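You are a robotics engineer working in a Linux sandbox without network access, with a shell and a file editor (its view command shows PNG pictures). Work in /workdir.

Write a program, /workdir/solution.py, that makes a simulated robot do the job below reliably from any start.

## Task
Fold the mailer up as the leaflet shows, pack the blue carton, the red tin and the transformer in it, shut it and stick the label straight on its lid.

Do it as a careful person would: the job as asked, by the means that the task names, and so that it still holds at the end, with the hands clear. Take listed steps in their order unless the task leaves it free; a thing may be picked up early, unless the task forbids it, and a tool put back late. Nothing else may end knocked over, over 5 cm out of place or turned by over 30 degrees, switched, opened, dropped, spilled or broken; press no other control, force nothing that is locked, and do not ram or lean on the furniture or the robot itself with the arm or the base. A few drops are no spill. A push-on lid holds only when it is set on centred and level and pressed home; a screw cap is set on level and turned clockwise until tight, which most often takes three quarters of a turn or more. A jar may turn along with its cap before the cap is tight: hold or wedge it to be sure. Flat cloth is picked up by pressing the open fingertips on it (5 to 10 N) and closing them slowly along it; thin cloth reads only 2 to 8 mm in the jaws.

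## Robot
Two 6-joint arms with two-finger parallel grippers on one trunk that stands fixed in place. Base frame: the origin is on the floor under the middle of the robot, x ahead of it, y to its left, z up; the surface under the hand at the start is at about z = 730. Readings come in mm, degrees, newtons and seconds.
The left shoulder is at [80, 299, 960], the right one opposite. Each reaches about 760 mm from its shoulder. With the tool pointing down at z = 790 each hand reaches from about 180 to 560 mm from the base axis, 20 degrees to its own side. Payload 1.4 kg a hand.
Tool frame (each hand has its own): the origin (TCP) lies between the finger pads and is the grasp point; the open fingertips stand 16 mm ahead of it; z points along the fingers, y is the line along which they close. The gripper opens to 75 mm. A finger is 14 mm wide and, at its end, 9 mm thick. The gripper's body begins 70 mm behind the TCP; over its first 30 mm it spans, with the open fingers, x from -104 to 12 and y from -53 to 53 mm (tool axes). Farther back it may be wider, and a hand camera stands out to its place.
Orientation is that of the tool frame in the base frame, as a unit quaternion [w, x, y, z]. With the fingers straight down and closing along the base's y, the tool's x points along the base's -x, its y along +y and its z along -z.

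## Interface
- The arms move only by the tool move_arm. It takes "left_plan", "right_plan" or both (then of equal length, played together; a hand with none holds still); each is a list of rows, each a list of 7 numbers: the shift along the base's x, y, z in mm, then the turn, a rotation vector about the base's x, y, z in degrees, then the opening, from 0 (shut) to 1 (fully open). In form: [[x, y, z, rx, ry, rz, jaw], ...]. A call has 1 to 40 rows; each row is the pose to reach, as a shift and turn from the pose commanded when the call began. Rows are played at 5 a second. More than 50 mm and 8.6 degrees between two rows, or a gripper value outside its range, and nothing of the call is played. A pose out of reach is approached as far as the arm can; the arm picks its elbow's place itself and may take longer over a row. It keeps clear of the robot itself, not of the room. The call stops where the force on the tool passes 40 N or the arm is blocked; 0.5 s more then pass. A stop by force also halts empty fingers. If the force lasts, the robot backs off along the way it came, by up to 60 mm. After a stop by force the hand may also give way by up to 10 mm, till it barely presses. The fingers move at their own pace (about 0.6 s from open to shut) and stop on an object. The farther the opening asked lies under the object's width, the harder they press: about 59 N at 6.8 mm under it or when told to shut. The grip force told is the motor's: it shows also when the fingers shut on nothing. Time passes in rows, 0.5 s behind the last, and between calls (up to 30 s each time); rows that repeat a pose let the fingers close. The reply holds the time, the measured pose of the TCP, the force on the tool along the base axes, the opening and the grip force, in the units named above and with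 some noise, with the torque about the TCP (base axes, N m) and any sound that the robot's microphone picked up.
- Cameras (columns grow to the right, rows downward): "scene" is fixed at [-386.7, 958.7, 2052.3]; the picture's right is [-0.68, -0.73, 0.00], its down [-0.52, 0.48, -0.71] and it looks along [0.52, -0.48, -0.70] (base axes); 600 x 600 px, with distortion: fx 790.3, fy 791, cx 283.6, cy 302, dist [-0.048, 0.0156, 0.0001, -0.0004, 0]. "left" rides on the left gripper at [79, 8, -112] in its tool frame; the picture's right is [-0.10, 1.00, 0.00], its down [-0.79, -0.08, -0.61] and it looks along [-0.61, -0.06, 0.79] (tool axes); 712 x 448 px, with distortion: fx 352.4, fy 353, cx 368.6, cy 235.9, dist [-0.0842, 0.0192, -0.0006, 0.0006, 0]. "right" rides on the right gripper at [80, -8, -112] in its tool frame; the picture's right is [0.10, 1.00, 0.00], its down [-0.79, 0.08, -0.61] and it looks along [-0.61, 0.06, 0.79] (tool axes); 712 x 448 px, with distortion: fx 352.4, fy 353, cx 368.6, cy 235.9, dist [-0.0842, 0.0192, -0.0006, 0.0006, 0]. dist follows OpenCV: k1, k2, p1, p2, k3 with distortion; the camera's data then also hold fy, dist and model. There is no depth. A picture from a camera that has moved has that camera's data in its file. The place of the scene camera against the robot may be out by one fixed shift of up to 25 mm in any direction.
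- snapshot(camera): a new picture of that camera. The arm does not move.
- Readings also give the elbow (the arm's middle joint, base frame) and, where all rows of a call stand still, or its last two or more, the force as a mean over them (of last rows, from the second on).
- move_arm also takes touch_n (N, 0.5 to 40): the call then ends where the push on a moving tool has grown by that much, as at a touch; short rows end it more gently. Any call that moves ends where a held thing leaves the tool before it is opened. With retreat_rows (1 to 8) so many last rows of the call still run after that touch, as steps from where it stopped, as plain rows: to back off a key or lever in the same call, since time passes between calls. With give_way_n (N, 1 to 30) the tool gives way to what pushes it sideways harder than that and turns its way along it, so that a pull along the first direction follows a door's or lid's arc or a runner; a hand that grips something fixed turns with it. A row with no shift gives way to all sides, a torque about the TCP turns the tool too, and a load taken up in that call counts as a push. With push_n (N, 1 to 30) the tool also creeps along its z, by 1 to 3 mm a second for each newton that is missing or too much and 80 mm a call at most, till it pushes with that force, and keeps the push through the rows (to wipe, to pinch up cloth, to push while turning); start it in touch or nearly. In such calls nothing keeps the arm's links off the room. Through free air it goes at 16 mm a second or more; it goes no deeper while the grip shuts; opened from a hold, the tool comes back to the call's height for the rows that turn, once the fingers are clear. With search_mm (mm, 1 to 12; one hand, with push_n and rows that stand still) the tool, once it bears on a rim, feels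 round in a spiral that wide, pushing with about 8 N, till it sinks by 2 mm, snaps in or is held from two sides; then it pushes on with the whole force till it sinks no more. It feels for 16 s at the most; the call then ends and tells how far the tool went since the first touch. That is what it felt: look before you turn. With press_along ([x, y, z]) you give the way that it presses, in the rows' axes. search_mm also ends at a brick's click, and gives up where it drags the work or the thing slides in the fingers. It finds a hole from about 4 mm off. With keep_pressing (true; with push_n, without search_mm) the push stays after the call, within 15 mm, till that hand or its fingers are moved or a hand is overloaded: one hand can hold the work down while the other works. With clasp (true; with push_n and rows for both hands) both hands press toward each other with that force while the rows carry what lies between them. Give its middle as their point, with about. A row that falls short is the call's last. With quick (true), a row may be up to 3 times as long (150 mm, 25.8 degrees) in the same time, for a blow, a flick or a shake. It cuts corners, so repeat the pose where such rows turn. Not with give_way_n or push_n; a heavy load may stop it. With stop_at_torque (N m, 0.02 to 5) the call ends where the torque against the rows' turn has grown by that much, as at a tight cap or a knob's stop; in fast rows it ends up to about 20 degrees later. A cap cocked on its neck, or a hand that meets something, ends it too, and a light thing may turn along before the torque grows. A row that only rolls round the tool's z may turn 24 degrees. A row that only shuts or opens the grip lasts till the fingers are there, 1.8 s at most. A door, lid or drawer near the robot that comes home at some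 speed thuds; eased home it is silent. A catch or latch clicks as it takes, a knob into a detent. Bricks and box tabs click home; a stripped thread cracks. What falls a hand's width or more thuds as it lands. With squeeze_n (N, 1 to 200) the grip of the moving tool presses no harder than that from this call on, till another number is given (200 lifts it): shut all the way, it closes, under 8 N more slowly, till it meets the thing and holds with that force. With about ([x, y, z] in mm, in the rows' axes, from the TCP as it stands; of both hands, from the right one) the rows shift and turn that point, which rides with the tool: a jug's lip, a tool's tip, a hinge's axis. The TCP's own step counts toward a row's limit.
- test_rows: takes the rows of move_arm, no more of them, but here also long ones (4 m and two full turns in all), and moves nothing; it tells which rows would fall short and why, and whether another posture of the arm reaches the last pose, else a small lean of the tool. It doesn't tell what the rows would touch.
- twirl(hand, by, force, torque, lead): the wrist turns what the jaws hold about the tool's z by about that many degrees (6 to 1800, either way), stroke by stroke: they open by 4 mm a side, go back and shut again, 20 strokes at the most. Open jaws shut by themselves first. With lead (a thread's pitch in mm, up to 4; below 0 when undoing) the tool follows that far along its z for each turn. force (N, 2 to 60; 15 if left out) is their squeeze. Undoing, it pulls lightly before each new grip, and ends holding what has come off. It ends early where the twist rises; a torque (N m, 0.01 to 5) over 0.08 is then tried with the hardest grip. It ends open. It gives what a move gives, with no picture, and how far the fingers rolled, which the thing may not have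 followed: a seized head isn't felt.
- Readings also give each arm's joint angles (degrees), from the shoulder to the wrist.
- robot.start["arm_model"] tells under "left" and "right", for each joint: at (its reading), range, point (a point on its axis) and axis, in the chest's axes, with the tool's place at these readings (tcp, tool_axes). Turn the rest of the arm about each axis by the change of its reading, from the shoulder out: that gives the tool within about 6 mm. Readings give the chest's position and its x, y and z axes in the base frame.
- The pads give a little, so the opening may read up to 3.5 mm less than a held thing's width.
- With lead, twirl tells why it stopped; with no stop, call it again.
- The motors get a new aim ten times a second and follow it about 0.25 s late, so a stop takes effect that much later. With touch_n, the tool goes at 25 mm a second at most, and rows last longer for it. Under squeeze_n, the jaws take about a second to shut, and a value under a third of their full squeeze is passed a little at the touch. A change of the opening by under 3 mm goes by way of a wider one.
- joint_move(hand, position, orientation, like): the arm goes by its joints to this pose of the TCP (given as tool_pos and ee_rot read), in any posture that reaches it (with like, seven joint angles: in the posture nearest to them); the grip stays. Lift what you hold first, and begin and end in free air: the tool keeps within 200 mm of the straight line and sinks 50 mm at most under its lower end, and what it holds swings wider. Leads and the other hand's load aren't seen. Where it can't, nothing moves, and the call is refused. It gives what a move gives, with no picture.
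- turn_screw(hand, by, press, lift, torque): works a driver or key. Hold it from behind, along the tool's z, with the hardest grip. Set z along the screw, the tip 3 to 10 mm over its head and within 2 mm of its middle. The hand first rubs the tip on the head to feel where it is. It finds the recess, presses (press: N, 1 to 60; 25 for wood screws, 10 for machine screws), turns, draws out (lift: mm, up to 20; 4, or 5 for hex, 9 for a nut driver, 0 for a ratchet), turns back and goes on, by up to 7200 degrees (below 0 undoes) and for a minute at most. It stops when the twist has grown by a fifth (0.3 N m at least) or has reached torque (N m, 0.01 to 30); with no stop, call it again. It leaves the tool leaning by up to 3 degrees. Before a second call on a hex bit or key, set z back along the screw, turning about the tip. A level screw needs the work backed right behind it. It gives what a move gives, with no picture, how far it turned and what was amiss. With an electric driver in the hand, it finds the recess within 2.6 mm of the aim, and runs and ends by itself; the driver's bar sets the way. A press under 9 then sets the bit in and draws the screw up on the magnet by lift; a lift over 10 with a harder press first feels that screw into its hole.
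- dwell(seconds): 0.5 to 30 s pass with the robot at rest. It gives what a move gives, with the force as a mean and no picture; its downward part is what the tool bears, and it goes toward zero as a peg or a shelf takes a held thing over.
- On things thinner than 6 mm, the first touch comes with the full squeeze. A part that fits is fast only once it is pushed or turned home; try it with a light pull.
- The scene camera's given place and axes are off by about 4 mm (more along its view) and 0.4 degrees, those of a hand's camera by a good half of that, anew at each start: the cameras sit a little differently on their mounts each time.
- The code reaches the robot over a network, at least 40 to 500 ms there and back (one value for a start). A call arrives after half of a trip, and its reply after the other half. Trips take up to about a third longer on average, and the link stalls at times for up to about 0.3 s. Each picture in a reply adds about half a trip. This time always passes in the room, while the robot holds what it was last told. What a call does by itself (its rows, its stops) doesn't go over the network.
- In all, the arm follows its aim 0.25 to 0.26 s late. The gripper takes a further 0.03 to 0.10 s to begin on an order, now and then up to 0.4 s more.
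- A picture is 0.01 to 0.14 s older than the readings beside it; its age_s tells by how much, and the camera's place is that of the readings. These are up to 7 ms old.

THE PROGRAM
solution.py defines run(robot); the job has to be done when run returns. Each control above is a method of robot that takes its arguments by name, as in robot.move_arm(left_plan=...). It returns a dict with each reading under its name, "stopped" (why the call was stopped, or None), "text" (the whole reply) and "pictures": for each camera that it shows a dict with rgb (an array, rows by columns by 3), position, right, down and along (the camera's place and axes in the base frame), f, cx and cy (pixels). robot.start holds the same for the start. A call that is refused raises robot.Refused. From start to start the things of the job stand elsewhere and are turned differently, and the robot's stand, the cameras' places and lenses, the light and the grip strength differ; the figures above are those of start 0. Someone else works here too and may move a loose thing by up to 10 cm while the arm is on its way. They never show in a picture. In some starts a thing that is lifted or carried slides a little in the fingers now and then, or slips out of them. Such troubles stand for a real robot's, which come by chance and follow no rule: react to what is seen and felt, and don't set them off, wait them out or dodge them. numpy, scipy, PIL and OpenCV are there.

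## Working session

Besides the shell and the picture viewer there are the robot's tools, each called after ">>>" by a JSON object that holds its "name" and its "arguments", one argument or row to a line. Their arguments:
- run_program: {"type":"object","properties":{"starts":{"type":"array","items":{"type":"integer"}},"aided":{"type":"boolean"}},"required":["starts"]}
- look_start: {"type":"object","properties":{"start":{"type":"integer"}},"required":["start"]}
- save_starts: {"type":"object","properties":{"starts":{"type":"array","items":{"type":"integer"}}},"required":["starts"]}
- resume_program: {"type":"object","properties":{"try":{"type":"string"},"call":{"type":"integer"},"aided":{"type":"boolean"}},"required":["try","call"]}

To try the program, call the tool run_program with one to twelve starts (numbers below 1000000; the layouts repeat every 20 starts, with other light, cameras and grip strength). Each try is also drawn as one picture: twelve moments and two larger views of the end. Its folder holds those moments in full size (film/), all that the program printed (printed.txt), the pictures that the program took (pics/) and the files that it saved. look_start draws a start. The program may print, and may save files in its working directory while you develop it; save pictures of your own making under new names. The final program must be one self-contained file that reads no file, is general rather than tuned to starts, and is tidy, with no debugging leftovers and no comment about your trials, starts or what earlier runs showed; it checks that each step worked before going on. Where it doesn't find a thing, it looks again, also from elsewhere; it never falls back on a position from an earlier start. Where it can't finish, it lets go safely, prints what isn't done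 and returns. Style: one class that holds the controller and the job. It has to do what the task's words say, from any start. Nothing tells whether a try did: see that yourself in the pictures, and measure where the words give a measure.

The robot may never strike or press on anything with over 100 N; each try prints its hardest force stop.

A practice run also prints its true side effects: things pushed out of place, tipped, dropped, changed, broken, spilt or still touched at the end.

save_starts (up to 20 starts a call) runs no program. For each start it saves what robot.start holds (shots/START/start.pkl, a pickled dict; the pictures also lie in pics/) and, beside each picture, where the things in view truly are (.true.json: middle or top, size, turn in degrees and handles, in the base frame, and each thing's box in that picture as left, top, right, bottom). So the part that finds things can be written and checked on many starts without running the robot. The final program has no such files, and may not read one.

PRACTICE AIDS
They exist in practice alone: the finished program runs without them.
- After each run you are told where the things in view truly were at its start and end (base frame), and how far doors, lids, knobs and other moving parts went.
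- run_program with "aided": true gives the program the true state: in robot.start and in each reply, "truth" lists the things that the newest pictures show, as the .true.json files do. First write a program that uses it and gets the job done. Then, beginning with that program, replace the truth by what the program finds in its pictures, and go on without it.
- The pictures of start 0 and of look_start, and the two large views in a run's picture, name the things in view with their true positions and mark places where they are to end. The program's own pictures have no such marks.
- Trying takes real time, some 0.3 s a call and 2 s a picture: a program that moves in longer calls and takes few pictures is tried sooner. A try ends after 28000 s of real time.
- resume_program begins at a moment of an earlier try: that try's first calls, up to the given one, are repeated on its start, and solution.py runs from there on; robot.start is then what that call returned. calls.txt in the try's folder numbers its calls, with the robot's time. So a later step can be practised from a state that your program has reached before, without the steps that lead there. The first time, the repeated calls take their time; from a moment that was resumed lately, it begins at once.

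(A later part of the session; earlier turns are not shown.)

```bash
cd /workdir; sed -n 381,760p dev/devkit.py; echo ------; cat dev/e23.py
```

```text
    def G(b,f,jaw=0,depth=14,out=0,mid=False):
        over=max(0,f-122); A={'root':'B','B':b,'F':f}; jaw=max(jaw,(3+over*.45)/75 if over else 0)
        p=on('F',A,(-117.5+depth-out*.7,y-out*.7,0))
        return W(d,p+[over*.1,0,0],d.turn(y=b+f-over-90)@ori(52,270,90),jaw,(0,1.3 if mid else max(1.3,37.5*jaw),16),np.array([4,0,-7])*min(1,over/8))
    mv(d,h,[G(52,3,1),G(52,3,.6),G(52,3,.25)]); mv(d,h,[G(52,3,0)],hold=3); d.show('pinched w%.1f'%d.state[h+'_width'],hands=[h])
    p,R=d.pose('left'); mv(d,'left',[(p,R,0),(p-30*R[:,2],R,0),(p-100*R[:,2]+[0,40,40],R,0)]); d.show('off',hands=[h])
    mv(d,h,[G(b,f) for b,f in ((45,12),(35,28),(25,45),(15,63),(6,80),(0,90),(0,100),(0,112),(0,122))],hold=1); d.show('122',hands=[h]); follow(d,h)
    mv(d,h,[G(0,f) for f in (127,132,138,144,149)],hold=1); d.show('top',hands=[h])
    d.state=d.robot.dwell(seconds=8); d.show('held',hands=[h])
    mv(d,h,[G(0,f,.22) for f in (144,138,130,123,116,109,102,96,90,85,80,75)],hold=2); d.show('eased',hands=[h]); sync(d,'right'); print(AA(d)['F'])
    mv(d,h,[G(0,88,j,mid=True) for j in (.22,.15,.08,0)],hold=3); d.show('repinched w%.1f'%d.state[h+'_width'],hands=[h])
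    h='left'
    def E(B,a,jaw,out=0,ss=42,edge=False):
        over=max(0,a-122); jaw=max(jaw,(3+over*.45)/75 if over else 0); edge=edge or over>0
        p=on('eBL',{'B':B},(59+ss,108+out,1.3-1.3*edge))
        return W(d,p-[over*.1,0,0],d.turn(y=90-a+over)@ori(32,90,90),jaw,(0,-37.5*jaw*edge,16),np.array([-4,0,-6])*min(1,over/8))
    q=E(40,80,1,60); mv(d,h,via(d,h,q[1],1)+[(q[0]+[0,0,60],*q[1:]),E(45,72,.8,40),E(45,72,.8,0)],hold=1); d.show('straddle',hands=[h])
    mv(d,h,[E(40,72,.6,edge=True),E(50,72,.45,edge=True),E(60,72,.3,edge=True),E(70,74,.2,edge=True),E(80,80,.12,edge=True),E(82,82,0)],hold=3); d.show('pinched w%.1f'%d.state[h+'_width'],hands=HANDS)
    mv(d,'right',[G(0,88,.1,mid=True),G(0,94,.22),G(0,100,.22),G(0,94,.22),G(0,88,.22),G(0,88,.22,mid=True),G(0,88,.22,out=50,mid=True),G(0,88,.22,out=110,mid=True)]); d.show('F free',hands=HANDS)
    mv(d,'right',[d.park_pose('right')])
    mv(d,h,[E(a,a,0) for a in (90,100,111,122)],hold=1); d.show('122',hands=[h]); follow(d,h)
    mv(d,h,[E(a,a,0) for a in (127,132,138,145)],hold=1); d.show('top',hands=[h])
    d.state=d.robot.dwell(seconds=10); d.show('held',hands=[h])
    mv(d,h,[E(a,a,.25,edge=True) for a in (140,134,128,122,116,110,104,98,92,86,80,74)],hold=2); d.show('eased',hands=[h])
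    mv(d,h,[E(82,82,.4),E(82,82,.4,70)]); d.show('released',hands=[h])
from plan import key
def rollP(d,g,o,phi,gap=2,jaw=None,out=0):
    k='L' if g>0 else 'R'
    p,R,J,L,A=rollpose(g,o,phi,gap=gap); n=frames(A)['i'+k][0][:,2]
    f=n*np.interp(o+phi,[30,60,130,240,265],[0,2,2.5,3,0]); f[1]*=np.interp(o+phi,[100,130],[1,0])
    return W(d,p+[0,g*out,0],R,J if jaw is None else jaw,L,f)
def roll1(d,h):
    g=SIDE[h]; k='L' if g>0 else 'R'; P=lambda *a,**kw:rollP(d,g,*a,**kw)
    p,R,J,f=P(-6,40,out=20); mv(d,h,[(p+[0,0,15],R,J),(p,R,J),P(-6,40,out=10)]); d.show('under',hands=[h])
    for part in (((0,40),(8,40),(18,40)),((32,40),(46,40),(60,40)),((75,40),(84,44),(85,55)),((85,72),(85,90)),((85,102),(85,112))):
        mv(d,h,[P(*q) for q in part],step=12); d.show('%s'%(part[-1],),hands=[h])
        if ang(d,'o'+k)<min(part[-1][0],90)-35: raise RuntimeError('lost')
def upright_walls(d):
    h='right'; R=rot(-2,-25,86); p,R0=d.pose(h)
    PF=lambda a,up=0:W(d,on('F',{'F':a},(-59-46,-55,-4.5))+[0,0,up],R,0,(0,-3.75,14))
    mv(d,h,[(p,R0,0),(p+[8,0,20],R0,0),(p+[8,-20,75],R0,0),PF(55,45),PF(60)]); d.show('before F',hands=[h])
    mv(d,h,[PF(a) for a in (70,80,88,93)],hold=1); d.show('F up',hands=HANDS)
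    K={60:(-7,-68,25),92:(24,-69,59)}
    PB=lambda a,out=0,up=0:W(d,on('B',{'B':a},(59+45,-82-out,-4.5))+[0,0,up],key(K,a),0,(0,3.75,14))
    mv(d,h,[PF(80),PF(70),PF(66,50),W(d,[-40,-170,120],R),PB(50,90,50),PB(45,50),PB(48)]); d.show('before B',hands=HANDS)
    mv(d,h,[PB(a) for a in (60,70,80,86,92)],hold=1); d.show('B up',hands=HANDS)
def roll2(d,h):
    g=SIDE[h]; P=lambda *a,**kw:rollP(d,g,*a,**kw)
    for part in (((85,125),(85,135)),((86,150),(88,162)),((89,172),)):
        mv(d,h,[P(*q) for q in part],step=12); d.show('%s'%(part[-1],),hands=[h])
    mv(d,h,[P(90,180,jaw=.15,gap=0),P(90,180,jaw=0,gap=0)],hold=4); d.show('squeezed w%.1f'%d.state[h+'_width'],hands=[h])
    p,R,J,f=P(90,180,jaw=.3,gap=0); mv(d,h,[(p,R,J),(p,R,J),(p-90*R[:,2],R,J)]); d.show('off')
OFFS=np.array([5.6,-.7,0])
def sync(d,cam='left'):
    T=d.truth(cam); m=T['mailer']; d.box=np.array([*m['centre'][:2],m['yaw']+90.])+OFFS
    d.lasta.update({k:T[k]['now'] for k in SHORT if k in T})
def rollP(d,g,o,phi,gap=2,jaw=None,out=0):
    k='L' if g>0 else 'R'
    p,R,J,L,A=rollpose(g,o,phi,x0=-6,gap=gap,pitch=19,lean=26); n=frames(A)['i'+k][0][:,2]
    f=n*np.interp(o+phi,[30,60,130,240,265],[0,2,2.5,3,0]); f[1]*=np.interp(o+phi,[100,130],[1,0])
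    return W(d,p+[0,g*out,0],R,J if jaw is None else jaw,L,f)
def roll1(d,h):
    g=SIDE[h]; k='L' if g>0 else 'R'; P=lambda *a,**kw:rollP(d,g,*a,**kw)
    p,R,J,f=P(-6,40,out=20); mv(d,h,[(p+[0,0,15],R,J),(p,R,J),P(-6,40,out=10)]); d.show('under',hands=[h])
    for part in (((0,40),(8,40),(18,40),(32,40),(46,40),(60,40)),((75,40),(84,44),(85,55)),((85,72),(85,90))):
        mv(d,h,[P(*q) for q in part],step=12); d.show('%s'%(part[-1],),hands=[h])
        if ang(d,'o'+k)<min(part[-1][0],90)-35: raise RuntimeError('lost')
def roll2(d,h):
    g=SIDE[h]; P=lambda *a,**kw:rollP(d,g,*a,**kw)
    for part in (((85,102),(85,112)),((85,125),(85,135)),((86,150),(88,162)),((89,172),)):
        mv(d,h,[P(*q) for q in part],step=12); d.show('%s'%(part[-1],),hands=[h])
    mv(d,h,[P(90,180,jaw=.15,gap=0),P(90,180,jaw=0,gap=0)],hold=4); d.show('squeezed w%.1f'%d.state[h+'_width'],hands=[h])
    p,R,J,f=P(90,180,jaw=.3,gap=0); mv(d,h,[(p,R,J),(p,R,J),(p-90*R[:,2],R,J)]); d.show('off')
def earE(d,B,a,jaw,out=0,ss=42,edge=False):
    over=max(0,a-122); jaw=max(jaw,(3+over*.45)/75 if over else 0); edge=edge or over>0
    p=on('eBL',{'B':B},(59+ss,108+out,1.3-1.3*edge))
    return W(d,p-[over*.1,0,0],d.turn(y=90-a+over)@ori(32,90,90),jaw,(0,-37.5*jaw*edge,16),np.array([-4,0,-6])*min(1,over/8))
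def upright_walls(d):
    h='left'; R=rot(-2,25,-86); p,R0=d.pose(h); E=lambda *a,**k:earE(d,*a,**k)
    PF=lambda a,up=0:W(d,on('F',{'F':a},(-59-46,55,-4.5))+[0,0,up],R,0,(0,3.75,14))
    mv(d,h,[(p,R0,0),(p+[8,0,20],R0,0),(p+[8,20,75],R0,0),PF(55,45),PF(60)]); d.show('before F',hands=[h])
    mv(d,h,[PF(a) for a in (70,80,87,92)],hold=1); d.show('F up',hands=HANDS)
    mv(d,h,[PF(80),PF(70),PF(66,60),W(d,[-50,170,150],R)])
    q=E(70,80,.8,60); mv(d,h,via(d,h,q[1],.8)+[(q[0]+[0,0,60],*q[1:]),E(72,80,.7,40),E(72,80,.7,0)],hold=1); d.show('straddle',hands=[h])
    mv(d,h,[E(66,80,.45,edge=True),E(76,82,.25,edge=True),E(86,86,.12,edge=True),E(88,88,0),E(89,89,0)],hold=3); d.show('pinched w%.1f'%d.state[h+'_width'],hands=HANDS)
def walls(d):
    h='right'; y=25; E=lambda *a,**k:earE(d,*a,**k)
    def G(b,f,jaw=0,depth=14,out=0,mid=False):
        over=max(0,f-122); A={'root':'B','B':b,'F':f}; jaw=max(jaw,(3+over*.45)/75 if over else 0)
        p=on('F',A,(-117.5+depth-out*.7,y-out*.7,0))
        return W(d,p+[over*.1,0,0],d.turn(y=b+f-over-90)@ori(52,270,90),jaw,(0,1.3 if mid else max(1.3,37.5*jaw),16),15*np.array([.45,0,-.9])*min(1,over/20))
    mv(d,h,[G(52,3,1),G(52,3,.6),G(52,3,.25)]); mv(d,h,[G(52,3,0)],hold=3); d.show('pinched w%.1f'%d.state[h+'_width'],hands=[h])
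    p,R=d.pose('left'); mv(d,'left',[(p,R,0),(p-30*R[:,2],R,0),(p-100*R[:,2]+[0,40,40],R,0)]); d.show('off',hands=[h])
    mv(d,h,[G(b,f) for b,f in ((45,12),(35,28),(25,45),(15,63),(6,80),(0,90),(0,100),(0,112),(0,122))],hold=1); d.show('122',hands=[h]); follow(d,h)
    mv(d,h,[G(0,f) for f in (127,132,138,144,149)],hold=1); d.show('top',hands=[h])
    d.state=d.robot.dwell(seconds=8); d.show('held',hands=[h])
    mv(d,h,[G(0,f,.22) for f in (144,138,130,123,115,107,99)]+[G(0,88,.22,mid=True)]); mv(d,h,[G(0,88,.1,mid=True),G(0,88,0)],hold=2); d.show('repinched w%.1f'%d.state[h+'_width'],hands=[h])
    h='left'
    q=E(40,80,1,60); mv(d,h,via(d,h,q[1],1)+[(q[0]+[0,0,60],*q[1:]),E(45,72,.8,40),E(45,72,.8,0)],hold=1); d.show('straddle',hands=[h])
    mv(d,h,[E(40,72,.6,edge=True),E(50,72,.45,edge=True),E(60,72,.3,edge=True),E(70,74,.2,edge=True),E(80,80,.12,edge=True),E(82,82,0)],hold=3); d.show('pinched w%.1f'%d.state[h+'_width'],hands=HANDS)
    mv(d,'right',[G(0,88,.1,mid=True),G(0,88,.22,mid=True),G(0,88,.22,out=50,mid=True),G(0,88,.22,out=110,mid=True)]); d.show('F free',hands=HANDS)
    mv(d,'right',[d.park_pose('right')])
    mv(d,h,[E(a,a,0) for a in (90,100,111,122)],hold=1); d.show('122',hands=[h]); follow(d,h)
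    mv(d,h,[E(a,a,0) for a in (127,132,138,143)],hold=1); d.show('top',hands=[h])
    d.state=d.robot.dwell(seconds=8); d.show('held',hands=[h])
    mv(d,h,[E(a,a,.22,edge=True) for a in (138,130,123,114,105,96)]+[E(85,85,.3),E(80,80,.4),E(80,80,.4,70)]); d.show('released',hands=[h])

def roll2(d,h):
    g=SIDE[h]
    def P(o,phi,down=0,**kw):
        p,R,J,f=rollP(d,g,o,phi,**kw); return p-[0,0,down],R,J,f
    for part in (((85,102,-2),(85,112,-4),(85,125,-5),(85,135,-6)),((86,150,-6),(88,162,-4)),((89,168,-2),(89,173,0))):
        mv(d,h,[P(*q) for q in part],step=12); d.show('%s'%(part[-1],),hands=[h])
    mv(d,h,[P(90,177,2,jaw=.17,gap=0),P(90,180,4,jaw=.12,gap=0),P(90,180,6,jaw=0,gap=0)],hold=4); d.show('squeezed w%.1f'%d.state[h+'_width'],hands=[h])
    p,R,J,f=P(90,180,6,jaw=.3,gap=0); mv(d,h,[(p,R,J),(p,R,J),(p-90*R[:,2],R,J)]); d.show('off')
def closeP(d,g,phi,lam,u,gap=1,jaw=None,o=89,x0=-6,pitch=19,f=2.5):
    k='L' if g>0 else 'R'; t=min(95,phi-35); A={'o'+k:o,'t'+k:t,'i'+k:phi-t}
    R=rot(-pitch,g*lam,0); tip=on('i'+k,A,(x0,g*(158.5+u),-4.2)); tip[2]=max(tip[2],62.4-u*c(180-phi)+4.2*s(180-phi)) if phi>155 else tip[2]
    dy=94.3+gap-g*tip[1]
    w=max(0,(dy/c(lam) if lam>0 else dy*c(lam)-(59.8-tip[2])*s(lam))-3.75); w=min(w,75)
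    n=frames(A)['i'+k][0][:,2]*f; n[1]=0
    return W(d,tip,R,w/75 if jaw is None else jaw,(0,-g*(w/2+3.75),12),n)
def roll2(d,h):
    g=SIDE[h]; P=lambda *a,**k:closeP(d,g,*a,**k)
    for part in (((102,27,42),(112,22,43),(124,12,45),(135,3,47)),((146,-5,49),(156,-10,50)),((164,-10,50),(171,-8,49))):
        mv(d,h,[P(*q) for q in part],step=12); d.show('%s w%.1f g%.0f'%(part[-1],d.state[h+'_width'],d.state[h+'_grasp_force']),hands=[h])
    mv(d,h,[P(177,-4,49,gap=-1),P(180,0,49,gap=-2),P(180,0,49,jaw=0)],hold=4); d.show('squeezed w%.1f'%d.state[h+'_width'],hands=[h])
    p,R,J,f=P(180,0,49,jaw=.3,f=0); mv(d,h,[(p,R,.1),(p,R,.15),(p,R,.2),(p,R,J)]); d.show('open'); mv(d,h,[(p-90*R[:,2],R,J)]); d.show('off')
def roll2(d,h):
    g=SIDE[h]; P=lambda *a,**k:closeP(d,g,*a,**k)
    for part in (((102,27,42),(112,22,43),(124,12,45),(135,3,47),(146,-5,49),(156,-10,50)),((164,-10,50),(171,-10,50))):
        mv(d,h,[P(*q) for q in part],step=12); d.show('%s w%.1f g%.0f'%(part[-1],d.state[h+'_width'],d.state[h+'_grasp_force']),hands=[h])
    p,R,J,f=P(181,-9,50,gap=0,f=0)
    mv(d,h,[P(177,-10,50,gap=-1),(p,R,J-.03),(p,R,0)],hold=5,squeeze_n=30); d.show('squeezed w%.1f g%.0f'%(d.state[h+'_width'],d.state[h+'_grasp_force']),hands=[h])
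    w=d.state[h+'_width']/75
    mv(d,h,[(p-[0,0,k],R,w+j) for k,j in((1,-.02),(2,0),(3,.02),(4,.04),(5,.08),(5,.16))],hold=2,squeeze_n=200); d.show('open',hands=[h])
    mv(d,h,[(p-90*R[:,2],R,w+.16)],hold=10); d.look(h); d.show('off')
def resync(d,hands=HANDS):
    for h in hands:
        p,R=d.command[h]; x,y,z,w=Rotation.from_matrix(R).as_quat()
        try: d.state=d.robot.joint_move(hand=h,position=[float(v) for v in p],orientation=[float(w),float(x),float(y),float(z)],like=d.state[h+'_joint angles'])
        except d.robot.Refused as e: print('refused',e)
def rot2(pitch,lean): return Packer.turn(x=-lean)@Packer.turn(y=pitch)@DOWN
def closeP(d,g,phi,lam,u,gap=1,jaw=None,o=89,x0=-12,pitch=21,f=2.5):
    k='L' if g>0 else 'R'; t=min(95,phi-35); A={'o'+k:o,'t'+k:t,'i'+k:phi-t}
    R=rot2(-pitch,g*lam); tip=on('i'+k,A,(x0,g*(158.5+u),-4.2)); tip[2]=max(tip[2],62.4-u*c(180-phi)+4.2*s(180-phi)) if phi>155 else tip[2]
    dy=94.3+gap-g*tip[1]
    w=max(0,(dy/c(lam) if lam>0 else dy*c(lam)-(59.8-tip[2])*s(lam))-3.75); w=min(w,75)
    n=frames(A)['i'+k][0][:,2]*f; n[1]=0
    return W(d,tip,R,w/75 if jaw is None else jaw,(0,-g*(w/2+3.75),12),n)
def rollP(d,g,o,phi,gap=2,jaw=None,out=0):
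    k='L' if g>0 else 'R'
    p,R,J,L,A=rollpose(g,o,phi,x0=-10,gap=gap,pitch=20,lean=26); n=frames(A)['i'+k][0][:,2]; a=o+phi
    R=rot2(-np.interp(a,[70,170],[14,19]),g*np.interp(a,[60,130],[26,30]))
    f=n*np.interp(a,[30,60,130,240,265],[0,2,2.5,3,0]); f[1]*=np.interp(a,[100,130],[1,0])
    return W(d,p+[0,g*out,0],R,J if jaw is None else jaw,L,f)
def roll2(d,h):
    g=SIDE[h]; P=lambda *a,**k:closeP(d,g,*a,**k)
    for part in (((102,27,42),(112,22,43),(124,12,45),(135,3,47),(146,-5,49),(156,-10,50)),((164,-10,50),(171,-10,50))):
        mv(d,h,[P(*q) for q in part],step=12); d.show('%s w%.1f g%.0f'%(part[-1],d.state[h+'_width'],d.state[h+'_grasp_force']),hands=[h])
    p,R,J,f=P(181,-8,50,gap=0,f=0)
    mv(d,h,[P(177,-9,50,gap=-1),(p,R,J-.03),(p,R,0)],hold=5,squeeze_n=25); d.show('squeezed w%.1f g%.0f'%(d.state[h+'_width'],d.state[h+'_grasp_force']),hands=[h])
    w=d.state[h+'_width']/75
    mv(d,h,[(p-[0,0,k],R,w+j) for k,j in((1,-.02),(2,0),(3,.02),(4,.04),(4,.08),(4,.16))],hold=2,squeeze_n=200); d.show('open',hands=[h])
    R=rot2(-21,0); S=lambda z,J=0,f=0:W(d,[-18,88.5*g,z],R,J,(7,0,16),(0,0,-f))
    mv(d,h,[S(45,.35),S(76,.35),S(76,.15),S(76,0),S(70),S(65),S(62),S(60,0,8)],hold=2); d.show('press',hands=[h])
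    for z,f in((58,14),(56,20)): mv(d,h,[S(z,0,f)],hold=2); d.show('press',hands=[h])
    mv(d,h,[S(66),S(100),W(d,[-10,150*g,140],R)]); d.look(h); d.show('off')
def shift(d,x=352):
    h='right'; unhold(d,'left'); R=d.turn(y=-2)@ori(52,270,90)
    G=lambda f,jaw,out=0:W(d,on('F',{'F':f},(-103.5-out*.7,25-out*.7,1.3)),R,jaw)
    mv(d,h,[G(88,.45,110),G(86,.45,50),G(86,.45),G(88,.3),G(88,.15),G(88,0)],hold=3); d.show('F pinched w%.1f'%d.state[h+'_width'],hands=[h])
    d.box=np.array([max(x,d.box[0]),d.box[1],0]); mv(d,h,[G(90,0)],step=8,hold=2); d.show('shifted',hands=[h])
    mv(d,h,[G(90,.1),G(90,.22),G(90,.22,50),G(90,.22,110)]); d.show('free')
def pinch_B(d):
    h='left'; E=lambda *a,**k:earE(d,*a,**k); unhold(d,h)
    q=E(70,80,.8,60); mv(d,h,via(d,h,q[1],.8)+[(q[0]+[0,0,60],*q[1:]),E(72,80,.7,40),E(72,80,.7,0)],hold=1); d.show('straddle',hands=[h])
    mv(d,h,[E(66,80,.45,edge=True),E(76,82,.25,edge=True),E(86,86,.12,edge=True),E(88,88,0),E(89,89,0)],hold=3); d.show('pinched w%.1f'%d.state[h+'_width'],hands=HANDS)
def roll1(d,h):
    g=SIDE[h]; k='L' if g>0 else 'R'; P=lambda *a,**kw:rollP(d,g,*a,**kw)
    p,R,J,f=P(-6,40,out=20); mv(d,h,[(p+[0,0,15],R,J),(p,R,J),P(-6,40,out=10)]); d.show('under',hands=[h])
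    for part in (((0,40),(8,40),(18,40),(32,40),(46,40),(60,40)),((75,40),(84,44),(85,55))):
        mv(d,h,[P(*q) for q in part],step=12); d.show('%s'%(part[-1],),hands=[h])
        if ang(d,'o'+k)<min(part[-1][0],90)-35: raise RuntimeError('lost')
def roll15(d,h):
    mv(d,h,[rollP(d,SIDE[h],*q) for q in ((85,72),(85,90))],step=12); d.show('90',hands=[h])
def fold_ear(d,h,e,top=150):
    A={'F':ang(d,'F'),'B':ang(d,'B')}; g=SIDE[h]
    def P(psi,k=1,r=46,up=0,jaw=None):
        Rf=frames({**A,e:psi})[e][0]; p,R,J,L=earpose(e,A,psi,r)
        return W(d,p+[0,0,up],R,J if jaw is None else jaw,L,k*np.interp(psi,[0,20,160],[0,1.5,2.5])*Rf[:,2])
    p,R,J,f=P(-14 if e[1]=='F' else -8,0); sx=1 if e[1]=='B' else -1; mv(d,h,via(d,h,R,J)+[(p+[sx*25,70*g,100],R,J),(p+[sx*28,40*g,45],R,J),(p+[sx*12,8*g,8],R,J),(p,R,J)])
    mv(d,h,[P(a) for a in (0,10,20,32,45,60,75,90,102,114,126,138,top)],hold=18); d.show(e,hands=[h])
    u=-10*(g>0); mv(d,h,[P(140,.5,up=u*.2,jaw=0),P(125,.3,up=u*.7,jaw=0),P(110,.1,up=u,jaw=0),P(95,0,up=u,jaw=0),P(78,0,up=u,jaw=0),P(78,0,up=u,jaw=0)]); p,R=d.aim(h); mv(d,h,[(p+[-8,25*g,10],R,0),(p+[-10,45*g,60],R,0)]); d.show('rel')
def pinch_B(d):
    upright_walls(d)
def roll2(d,h):
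    g=SIDE[h]; P=lambda *a,**k:closeP(d,g,*a,**k); S=lambda t:d.show('%s w%.1f g%.0f'%(t,d.state[h+'_width'],d.state[h+'_grasp_force']),hands=[h])
    mv(d,h,[P(*q) for q in ((102,27,42),(112,22,43),(124,12,45),(135,3,46),(146,-5,47),(156,-10,47))],step=12); S(156)
    p,R,J,f=P(181,-6,44,gap=0,f=0)
    mv(d,h,[P(164,-10,47),P(171,-10,46),P(177,-8,45,gap=-1),(p,R,J-.03),(p,R,0)],hold=4,squeeze_n=25); S('squeezed')
    mv(d,h,[(p,R,0)],hold=4,squeeze_n=6); S('light')
    for z,f in((2,5),(4,9),(6,12),(8,14)):
        mv(d,h,[(p-[0,0,z],R,0,np.array([0,0,-f]))],hold=2); S('drag %d'%z)
    p,R=d.pose(h)
    mv(d,h,[(p,R,0),(p,R,.35)],hold=2,squeeze_n=200); S('open')
    R=rot2(-21,0); Q=lambda z,J=0,f=0:W(d,[-18,88.5*g,z],R,J,(7,0,16),(0,0,-f))
    mv(d,h,[Q(25,.7),Q(76,.7),Q(76,.35),Q(76,0),Q(70),Q(65),Q(62),Q(60,0,8)],hold=2); S('press')
    for z,f in((58,14),(56,20)): mv(d,h,[Q(z,0,f)],hold=2); S('press')
    mv(d,h,[Q(66),Q(100),W(d,[-10,150*g,140],R)]); d.look(h); d.show('off')
def roll2(d,h):
    g=SIDE[h]; P=lambda *a,**k:closeP(d,g,*a,**k)
    def S(t):
        d.show('%s w%.1f g%.0f'%(t,d.state[h+'_width'],d.state[h+'_grasp_force']),hands=[h]); T=d.truth(); k='left' if g>0 else 'right'
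        o,t,i=(ang(d,n+k[0].upper()) for n in 'oti')
        print('     o%.1f t%.1f i%.1f tab y%.1f z%.1f tip %s'%(o,t,i,93+58.5*c(o)+7*c(o+t)+59.8*c(o+t+i),1.3+58.5*s(o)+7*s(o+t)+59.8*s(o+t+i),LOC(d,h)))
    mv(d,h,[P(*q) for q in ((102,27,42),(112,22,43),(124,12,45),(135,3,47),(146,-5,49),(156,-10,50))],step=12); S(156)
    p,R,J,f=P(181,-9,48,gap=0,f=0)
    mv(d,h,[P(164,-10,50),P(171,-10,49),P(177,-10,48,gap=-1),(p,R,J-.03),(p,R,0)],hold=4,squeeze_n=45); S('squeezed')
    mv(d,h,[(p,R,0)],hold=4,squeeze_n=8); S('light')
    for z,f in((2,5),(4,9),(6,12)):
        mv(d,h,[(p-[0,0,z],R,0,R[:,2]*f)],hold=2); S('drag %d'%z)
        if 'click' in d.state['text']: break
    p,R=d.pose(h)
    mv(d,h,[(p,R,0),(p,R,.35)],hold=2,squeeze_n=200); S('open')
    R=rot2(-21,0); Q=lambda z,J=0,f=0:W(d,[-18,88.5*g,z],R,J,(7,0,16),(0,0,-f))
    mv(d,h,[Q(25,.7),Q(76,.7),Q(76,.35),Q(76,0),Q(70),Q(65),Q(62),Q(60,0,8)],hold=2); S('press')
    for z,f in((58,14),(56,20)): mv(d,h,[Q(z,0,f)],hold=2); S('press')
    mv(d,h,[Q(66),Q(100),W(d,[-10,150*g,140],R)]); d.look(h); S('off')
BOX=dict(F=86.4,B=88.3)
def pack(d):
    h='left'; import json; T={t['name']:t for t in (lambda j:j if isinstance(j,list) else j['things'])(json.load(open('/workdir/shots/9/pics/000_scene.true.json')))}
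    for name,spot,p,size in(('blue carton',(20,33),35,56),('red tin',(22,-35),38,50),('transformer',(-24,-32),21,44)):
        t=T[name]; cen=np.array(t['centre'])+[*OFFS[:2],0]; yaw=(t['yaw']+25)%90-25 if name!='red tin' else 10
        off=6 if name=='blue carton' else 0
        R=d.turn(z=yaw)@rot(-p,0,0); P=lambda z,J:(cen+d.turn(z=yaw)@[-off,0,0]+[0,0,z]-R@[0,0,11.],R,J)
        mv(d,h,[W(d,[-20,230,130],rot(-p,0,0),1),P(90,1),P(30,1),P(0,1)],hold=1); mv(d,h,[P(0,0)],hold=4,squeeze_n=25); w=d.state[h+'_width']; d.show('%s w%.1f'%(name,w),hands=[h])
        Q=lambda x,y,z,J=0:W(d,[x-off,y,z],rot(-p,0,0),J,(0,0,11))
        mv(d,h,[P(40,0),P(100,0),Q(-20,230,125),Q(spot[0]-20,spot[1],115),Q(spot[0]-5,spot[1],85),Q(*spot,45),Q(*spot,25),Q(*spot,14)],hold=1); d.show('down',hands=[h])
        J=(w+6)/75; mv(d,h,[Q(*spot,14,J),Q(*spot,14,J),Q(spot[0]-4,spot[1],30,J),Q(spot[0]-15,spot[1],90,J),Q(-20,100,125,J)],squeeze_n=200); d.show('up')
    mv(d,h,[W(d,[-20,230,130],rot(-p,0,0),1)]); d.look(h)
def crease_flap(d):
    h='right'
    def G(th,f,a,jaw=0,r=38,edge=0,up=0,push=0):
        A={**BOX,'lid':th,'flap':f}; p=on('flap',A,(232+r,-30,1.3-1.3*edge)); v=d.unit(np.array([61,p[1],60])-p)
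        return W(d,p+[0,-up*.7,up*.7],d.turn(y=-a)@ori(50,270,90),jaw,(0,-37.5*jaw*edge,12+4*edge),v*push)
    q=G(0,0,0,.6,up=60); mv(d,h,via(d,h,q[1],.6)+[q,G(0,0,0,.6)],hold=1); d.show('straddle',hands=[h])
    mv(d,h,[G(0,0,0,.3),G(0,0,0,0)],hold=3); d.show('pinched w%.1f'%d.state[h+'_width'],hands=[h])
    mv(d,h,[G(0,f,f) for f in (15,30,45,60,72)],hold=1); d.show('72',hands=[h])
    mv(d,h,[G(2,72,72,j,r=35,edge=1,push=2) for j in (.1,.3,.5,.8)],hold=1); d.show('opened',hands=[h])
    for f,a in ((85,68),(97,62),(108,56)):
        mv(d,h,[G(4,f,a,.8,r=35,edge=1,push=4)],hold=1); d.show('%d'%f,hands=[h])
    d.state=d.robot.dwell(seconds=3)
    mv(d,h,[G(2,f,56,.8,r=35,edge=1,push=k) for f,k in((90,2),(70,1),(50,0))]+[G(0,50,52,.8,r=35,edge=.5,up=80)]); d.show('released',hands=[h])
def fold_wings(d):
    LEAN={1:47,-1:50}
    def G(g,w,jaw=0,out=0):
        k='wL' if g>0 else 'wR'; R=d.turn(z=g*w)@ori(LEAN[g],90*g,-90*g)
        return W(d,on(k,{**BOX,k:w},(117.5+70,g*(82+36),1.3))-out*R[:,2],R,jaw)
    both=lambda fn,**k:d.move(left=fn(1),right=fn(-1),**k)
    for h in HANDS:
        q=G(SIDE[h],0,.6,70); mv(d,h,via(d,h,q[1],.6)+[q])
    both(lambda g:[G(g,0,.6)],hold=1); d.show('straddle',hands=HANDS)
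    both(lambda g:[G(g,0,.3),G(g,0,0)],hold=3); d.show('pinched %.1f %.1f'%(d.state['left_width'],d.state['right_width']),hands=HANDS)
    both(lambda g:[G(g,w) for w in (15,30,45,60,72,84)],hold=12); d.show('84',hands=HANDS)
    both(lambda g:[G(g,70),G(g,55),G(g,48,.15),G(g,46,.3),G(g,46,.3,50)]); d.show('released',hands=HANDS)
    def P(g,th,w,f=0,out=0):
        k='wL' if g>0 else 'wR'; A={**BOX,'lid':th,k:w}; R=ori(LEAN[g],90*g,-90*g)
        return W(d,on(k,A,(117.5+78,g*(82+34),0))+[0,g*out,0],R,0,(2,0,17),frames(A)[k][0][:,2]*f)
    both(lambda g:[P(g,0,45,out=45),P(g,0,45,out=8)],hold=1); d.show('beside',hands=HANDS)
    both(lambda g:[P(g,0,w,f) for w,f in((50,1),(65,2),(80,3),(90,3),(97,3))],step=12,hold=1); d.show('in',hands=HANDS)
    for part in ((10,20,30),(40,50,58)):
        both(lambda g:[P(g,th,97,3) for th in part],step=12,hold=1); d.show('lid %d'%part[-1],hands=HANDS)
    both(lambda g:[P(g,58,90,0,10),P(g,58,90,0,70)]); d.show('free'); d.state=d.robot.dwell(seconds=2); d.show('free')
def watch(d,tag,keys=('lid','flap','wL','wR'),hands=()):
    T=d.truth(); d.lasta.update({LONG[k]:T[LONG[k]]['now'] for k in keys if LONG[k] in T})
    d.show(tag+' '+' '.join('%s:%s'%(k,T[LONG[k]]['now'] if LONG[k] in T else '?') for k in keys),hands=hands)
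def firm(d,hands,n=2,tol=1.5):
    off={h:np.zeros(3) for h in hands}; G={h:d.goal[h] for h in hands}
    for _ in range(n):
        e={h:G[h].pos+16*G[h].rot[:,2]-d.tip(h) for h in hands}
        if max(np.linalg.norm(v) for v in e.values())<tol: break
        for h in hands: off[h]=off[h]+e[h]
        d.move(**{h:[(G[h].pos+off[h],*G[h][1:])] for h in hands},hold=1)
def pack(d):
    h='left'; import json; T={t['name']:t for t in json.load(open('/workdir/shots/9/pics/000_scene.true.json'))['things']}
    for name,spot,p,off,slide in(('blue carton',(22,32),35,8,0),('red tin',(24,-34),39,0,0),('transformer',(-26,-30),21,0,4)):
        t=T[name]; cen=np.array(t['centre'])+[*OFFS[:2],0]; yaw=(t['yaw']+25)%90-25 if name!='red tin' else 10
        R=d.turn(z=yaw)@rot(-p,0,0); P=lambda z,J:(cen+d.turn(z=yaw)@[-off,0,0]+[0,0,z]-R@[0,0,13.],R,J)
        mv(d,h,[W(d,[-20,230,130],rot(-p,0,0),1),P(90,1),P(30,1),P(0,1)],hold=1); mv(d,h,[P(0,0)],hold=4,squeeze_n=25); w=d.state[h+'_width']; d.show('%s w%.1f'%(name,w),hands=[h])
        Q=lambda x,y,z,J=0:W(d,[x-off,y,z],rot(-p,0,0),J,(0,0,13)); x,y=spot
        mv(d,h,[P(40,0),P(100,0),Q(-20,230,125),Q(min(x,-5)-10,y,115),Q(x-slide-4*(x>0),y,85),Q(x-slide,y,45),Q(x-slide,y,25),Q(x-slide,y,16),Q(x,y,14)],hold=1); d.show('down',hands=[h])
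        J=(w+5.5)/75; mv(d,h,[Q(*spot,14,J),Q(*spot,14,J),Q(x-4,y,30,J),Q(x-15,y*.8,90,J),Q(-20,100,125,J)],squeeze_n=200); d.show('up')
    mv(d,h,[W(d,[-20,230,130],rot(-p,0,0),1)]); T=d.truth(h); print([(k,T[k]['centre'],T[k]['tilt']) for k in ('blue carton','red tin','transformer') if k in T])
def crease_flap(d):
    h='right'
    def G(th,f,a,jaw=0,r=38,edge=0,up=0,push=0):
        A={**BOX,'lid':th,'flap':f}; p=on('flap',A,(232+r,-30,1.3-1.3*edge)); v=d.unit(np.array([61,p[1],60])-p)
        return W(d,p+[0,-up*.7,up*.7],d.turn(y=-a)@ori(50,270,90),jaw,(0,-37.5*jaw*edge,12+4*edge),v*push)
    q=G(0,0,0,.6,up=60); mv(d,h,via(d,h,q[1],.6)+[q,G(0,0,0,.6)],hold=1)
    mv(d,h,[G(0,0,0,.3),G(0,0,0,0)],hold=3); watch(d,'pinched w%.1f'%d.state[h+'_width'],hands=[h])
    mv(d,h,[G(0,f,f) for f in (15,30,45,60,72)],hold=1); watch(d,'72',hands=[h])
    mv(d,h,[G(2,72,72,j,r=36,edge=1,push=k) for j,k in ((.1,3),(.3,6),(.5,6),(.8,6))],hold=1); watch(d,'opened',hands=[h])
    mv(d,h,[G(4,f,a,.8,r=36,edge=1,push=7.5) for f,a in ((85,68),(97,62),(108,56))],hold=1); watch(d,'108',hands=[h])
    firm(d,[h]); watch(d,'firm',hands=[h])
    d.state=d.robot.dwell(seconds=2)
    mv(d,h,[G(2,f,56,.8,r=36,edge=1,push=k) for f,k in((90,4),(70,1),(50,0))]+[G(0,50,52,.8,r=35,edge=.5,up=80)]); watch(d,'released',hands=[h])
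def fold_wings(d):
    LEAN={1:47,-1:50}
    def G(g,w,jaw=0,out=0):
        k='wL' if g>0 else 'wR'; R=d.turn(z=g*w)@ori(LEAN[g],90*g,-90*g)
        return W(d,on(k,{**BOX,k:w},(117.5+70,g*(82+36),1.3))-out*R[:,2],R,jaw)
    both=lambda fn,**k:d.move(left=fn(1),right=fn(-1),**k)
    for h in HANDS:
        q=G(SIDE[h],0,.6,70); mv(d,h,via(d,h,q[1],.6)+[q])
    both(lambda g:[G(g,0,.6)],hold=1)
    both(lambda g:[G(g,0,.3),G(g,0,0)],hold=3); watch(d,'pinched %.1f %.1f'%(d.state['left_width'],d.state['right_width']),hands=HANDS)
    both(lambda g:[G(g,w) for w in (15,30,45,60,72,84)],hold=8); watch(d,'84',hands=HANDS)
    both(lambda g:[G(g,70),G(g,55),G(g,48,.15),G(g,46,.3),G(g,46,.3,50)]); watch(d,'released')
    def P(g,th,w,f=0,out=0,gap=36):
        k='wL' if g>0 else 'wR'; A={**BOX,'lid':th,k:w}; R=d.turn(y=-th*.85)@ori(LEAN[g],90*g,-90*g)
        push=frames(A)[k][0][:,2]*f+frames(A)['lid'][0][:,2]*1.5*min(1,th/20)
        return W(d,on(k,A,(117.5+80,g*(82+33),0))+[0,g*out,0],R,gap/75,(-6,-g*gap/2,16),push)
    both(lambda g:[P(g,0,35,out=45),P(g,0,35,out=8)],hold=1); watch(d,'beside',hands=HANDS)
    both(lambda g:[P(g,0,w,f) for w,f in((45,1),(60,2),(75,3),(90,4),(102,4))],step=12,hold=1); watch(d,'in',hands=HANDS)
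    for part in ((8,16),(24,32),(41,50,58)):
        both(lambda g:[P(g,th,102,4) for th in part],step=12,hold=1); watch(d,'lid %d'%part[-1],hands=HANDS)
        if part[-1]==32: d.look('left')
    both(lambda g:[P(g,58,90,0,10),P(g,58,90,0,70)]); d.state=d.robot.dwell(seconds=2); watch(d,'free')
------
def main(robot):
    d = Dev(robot,'/workdir/runs/076_start9/box.pkl'); sync(d,'scene')
    pack(d); resync(d); sync(d,'left'); print(d.box)
    crease_flap(d); sync(d,'left'); fold_wings(d); d.look('scene'); d.look('left'); d.save('wings')
```

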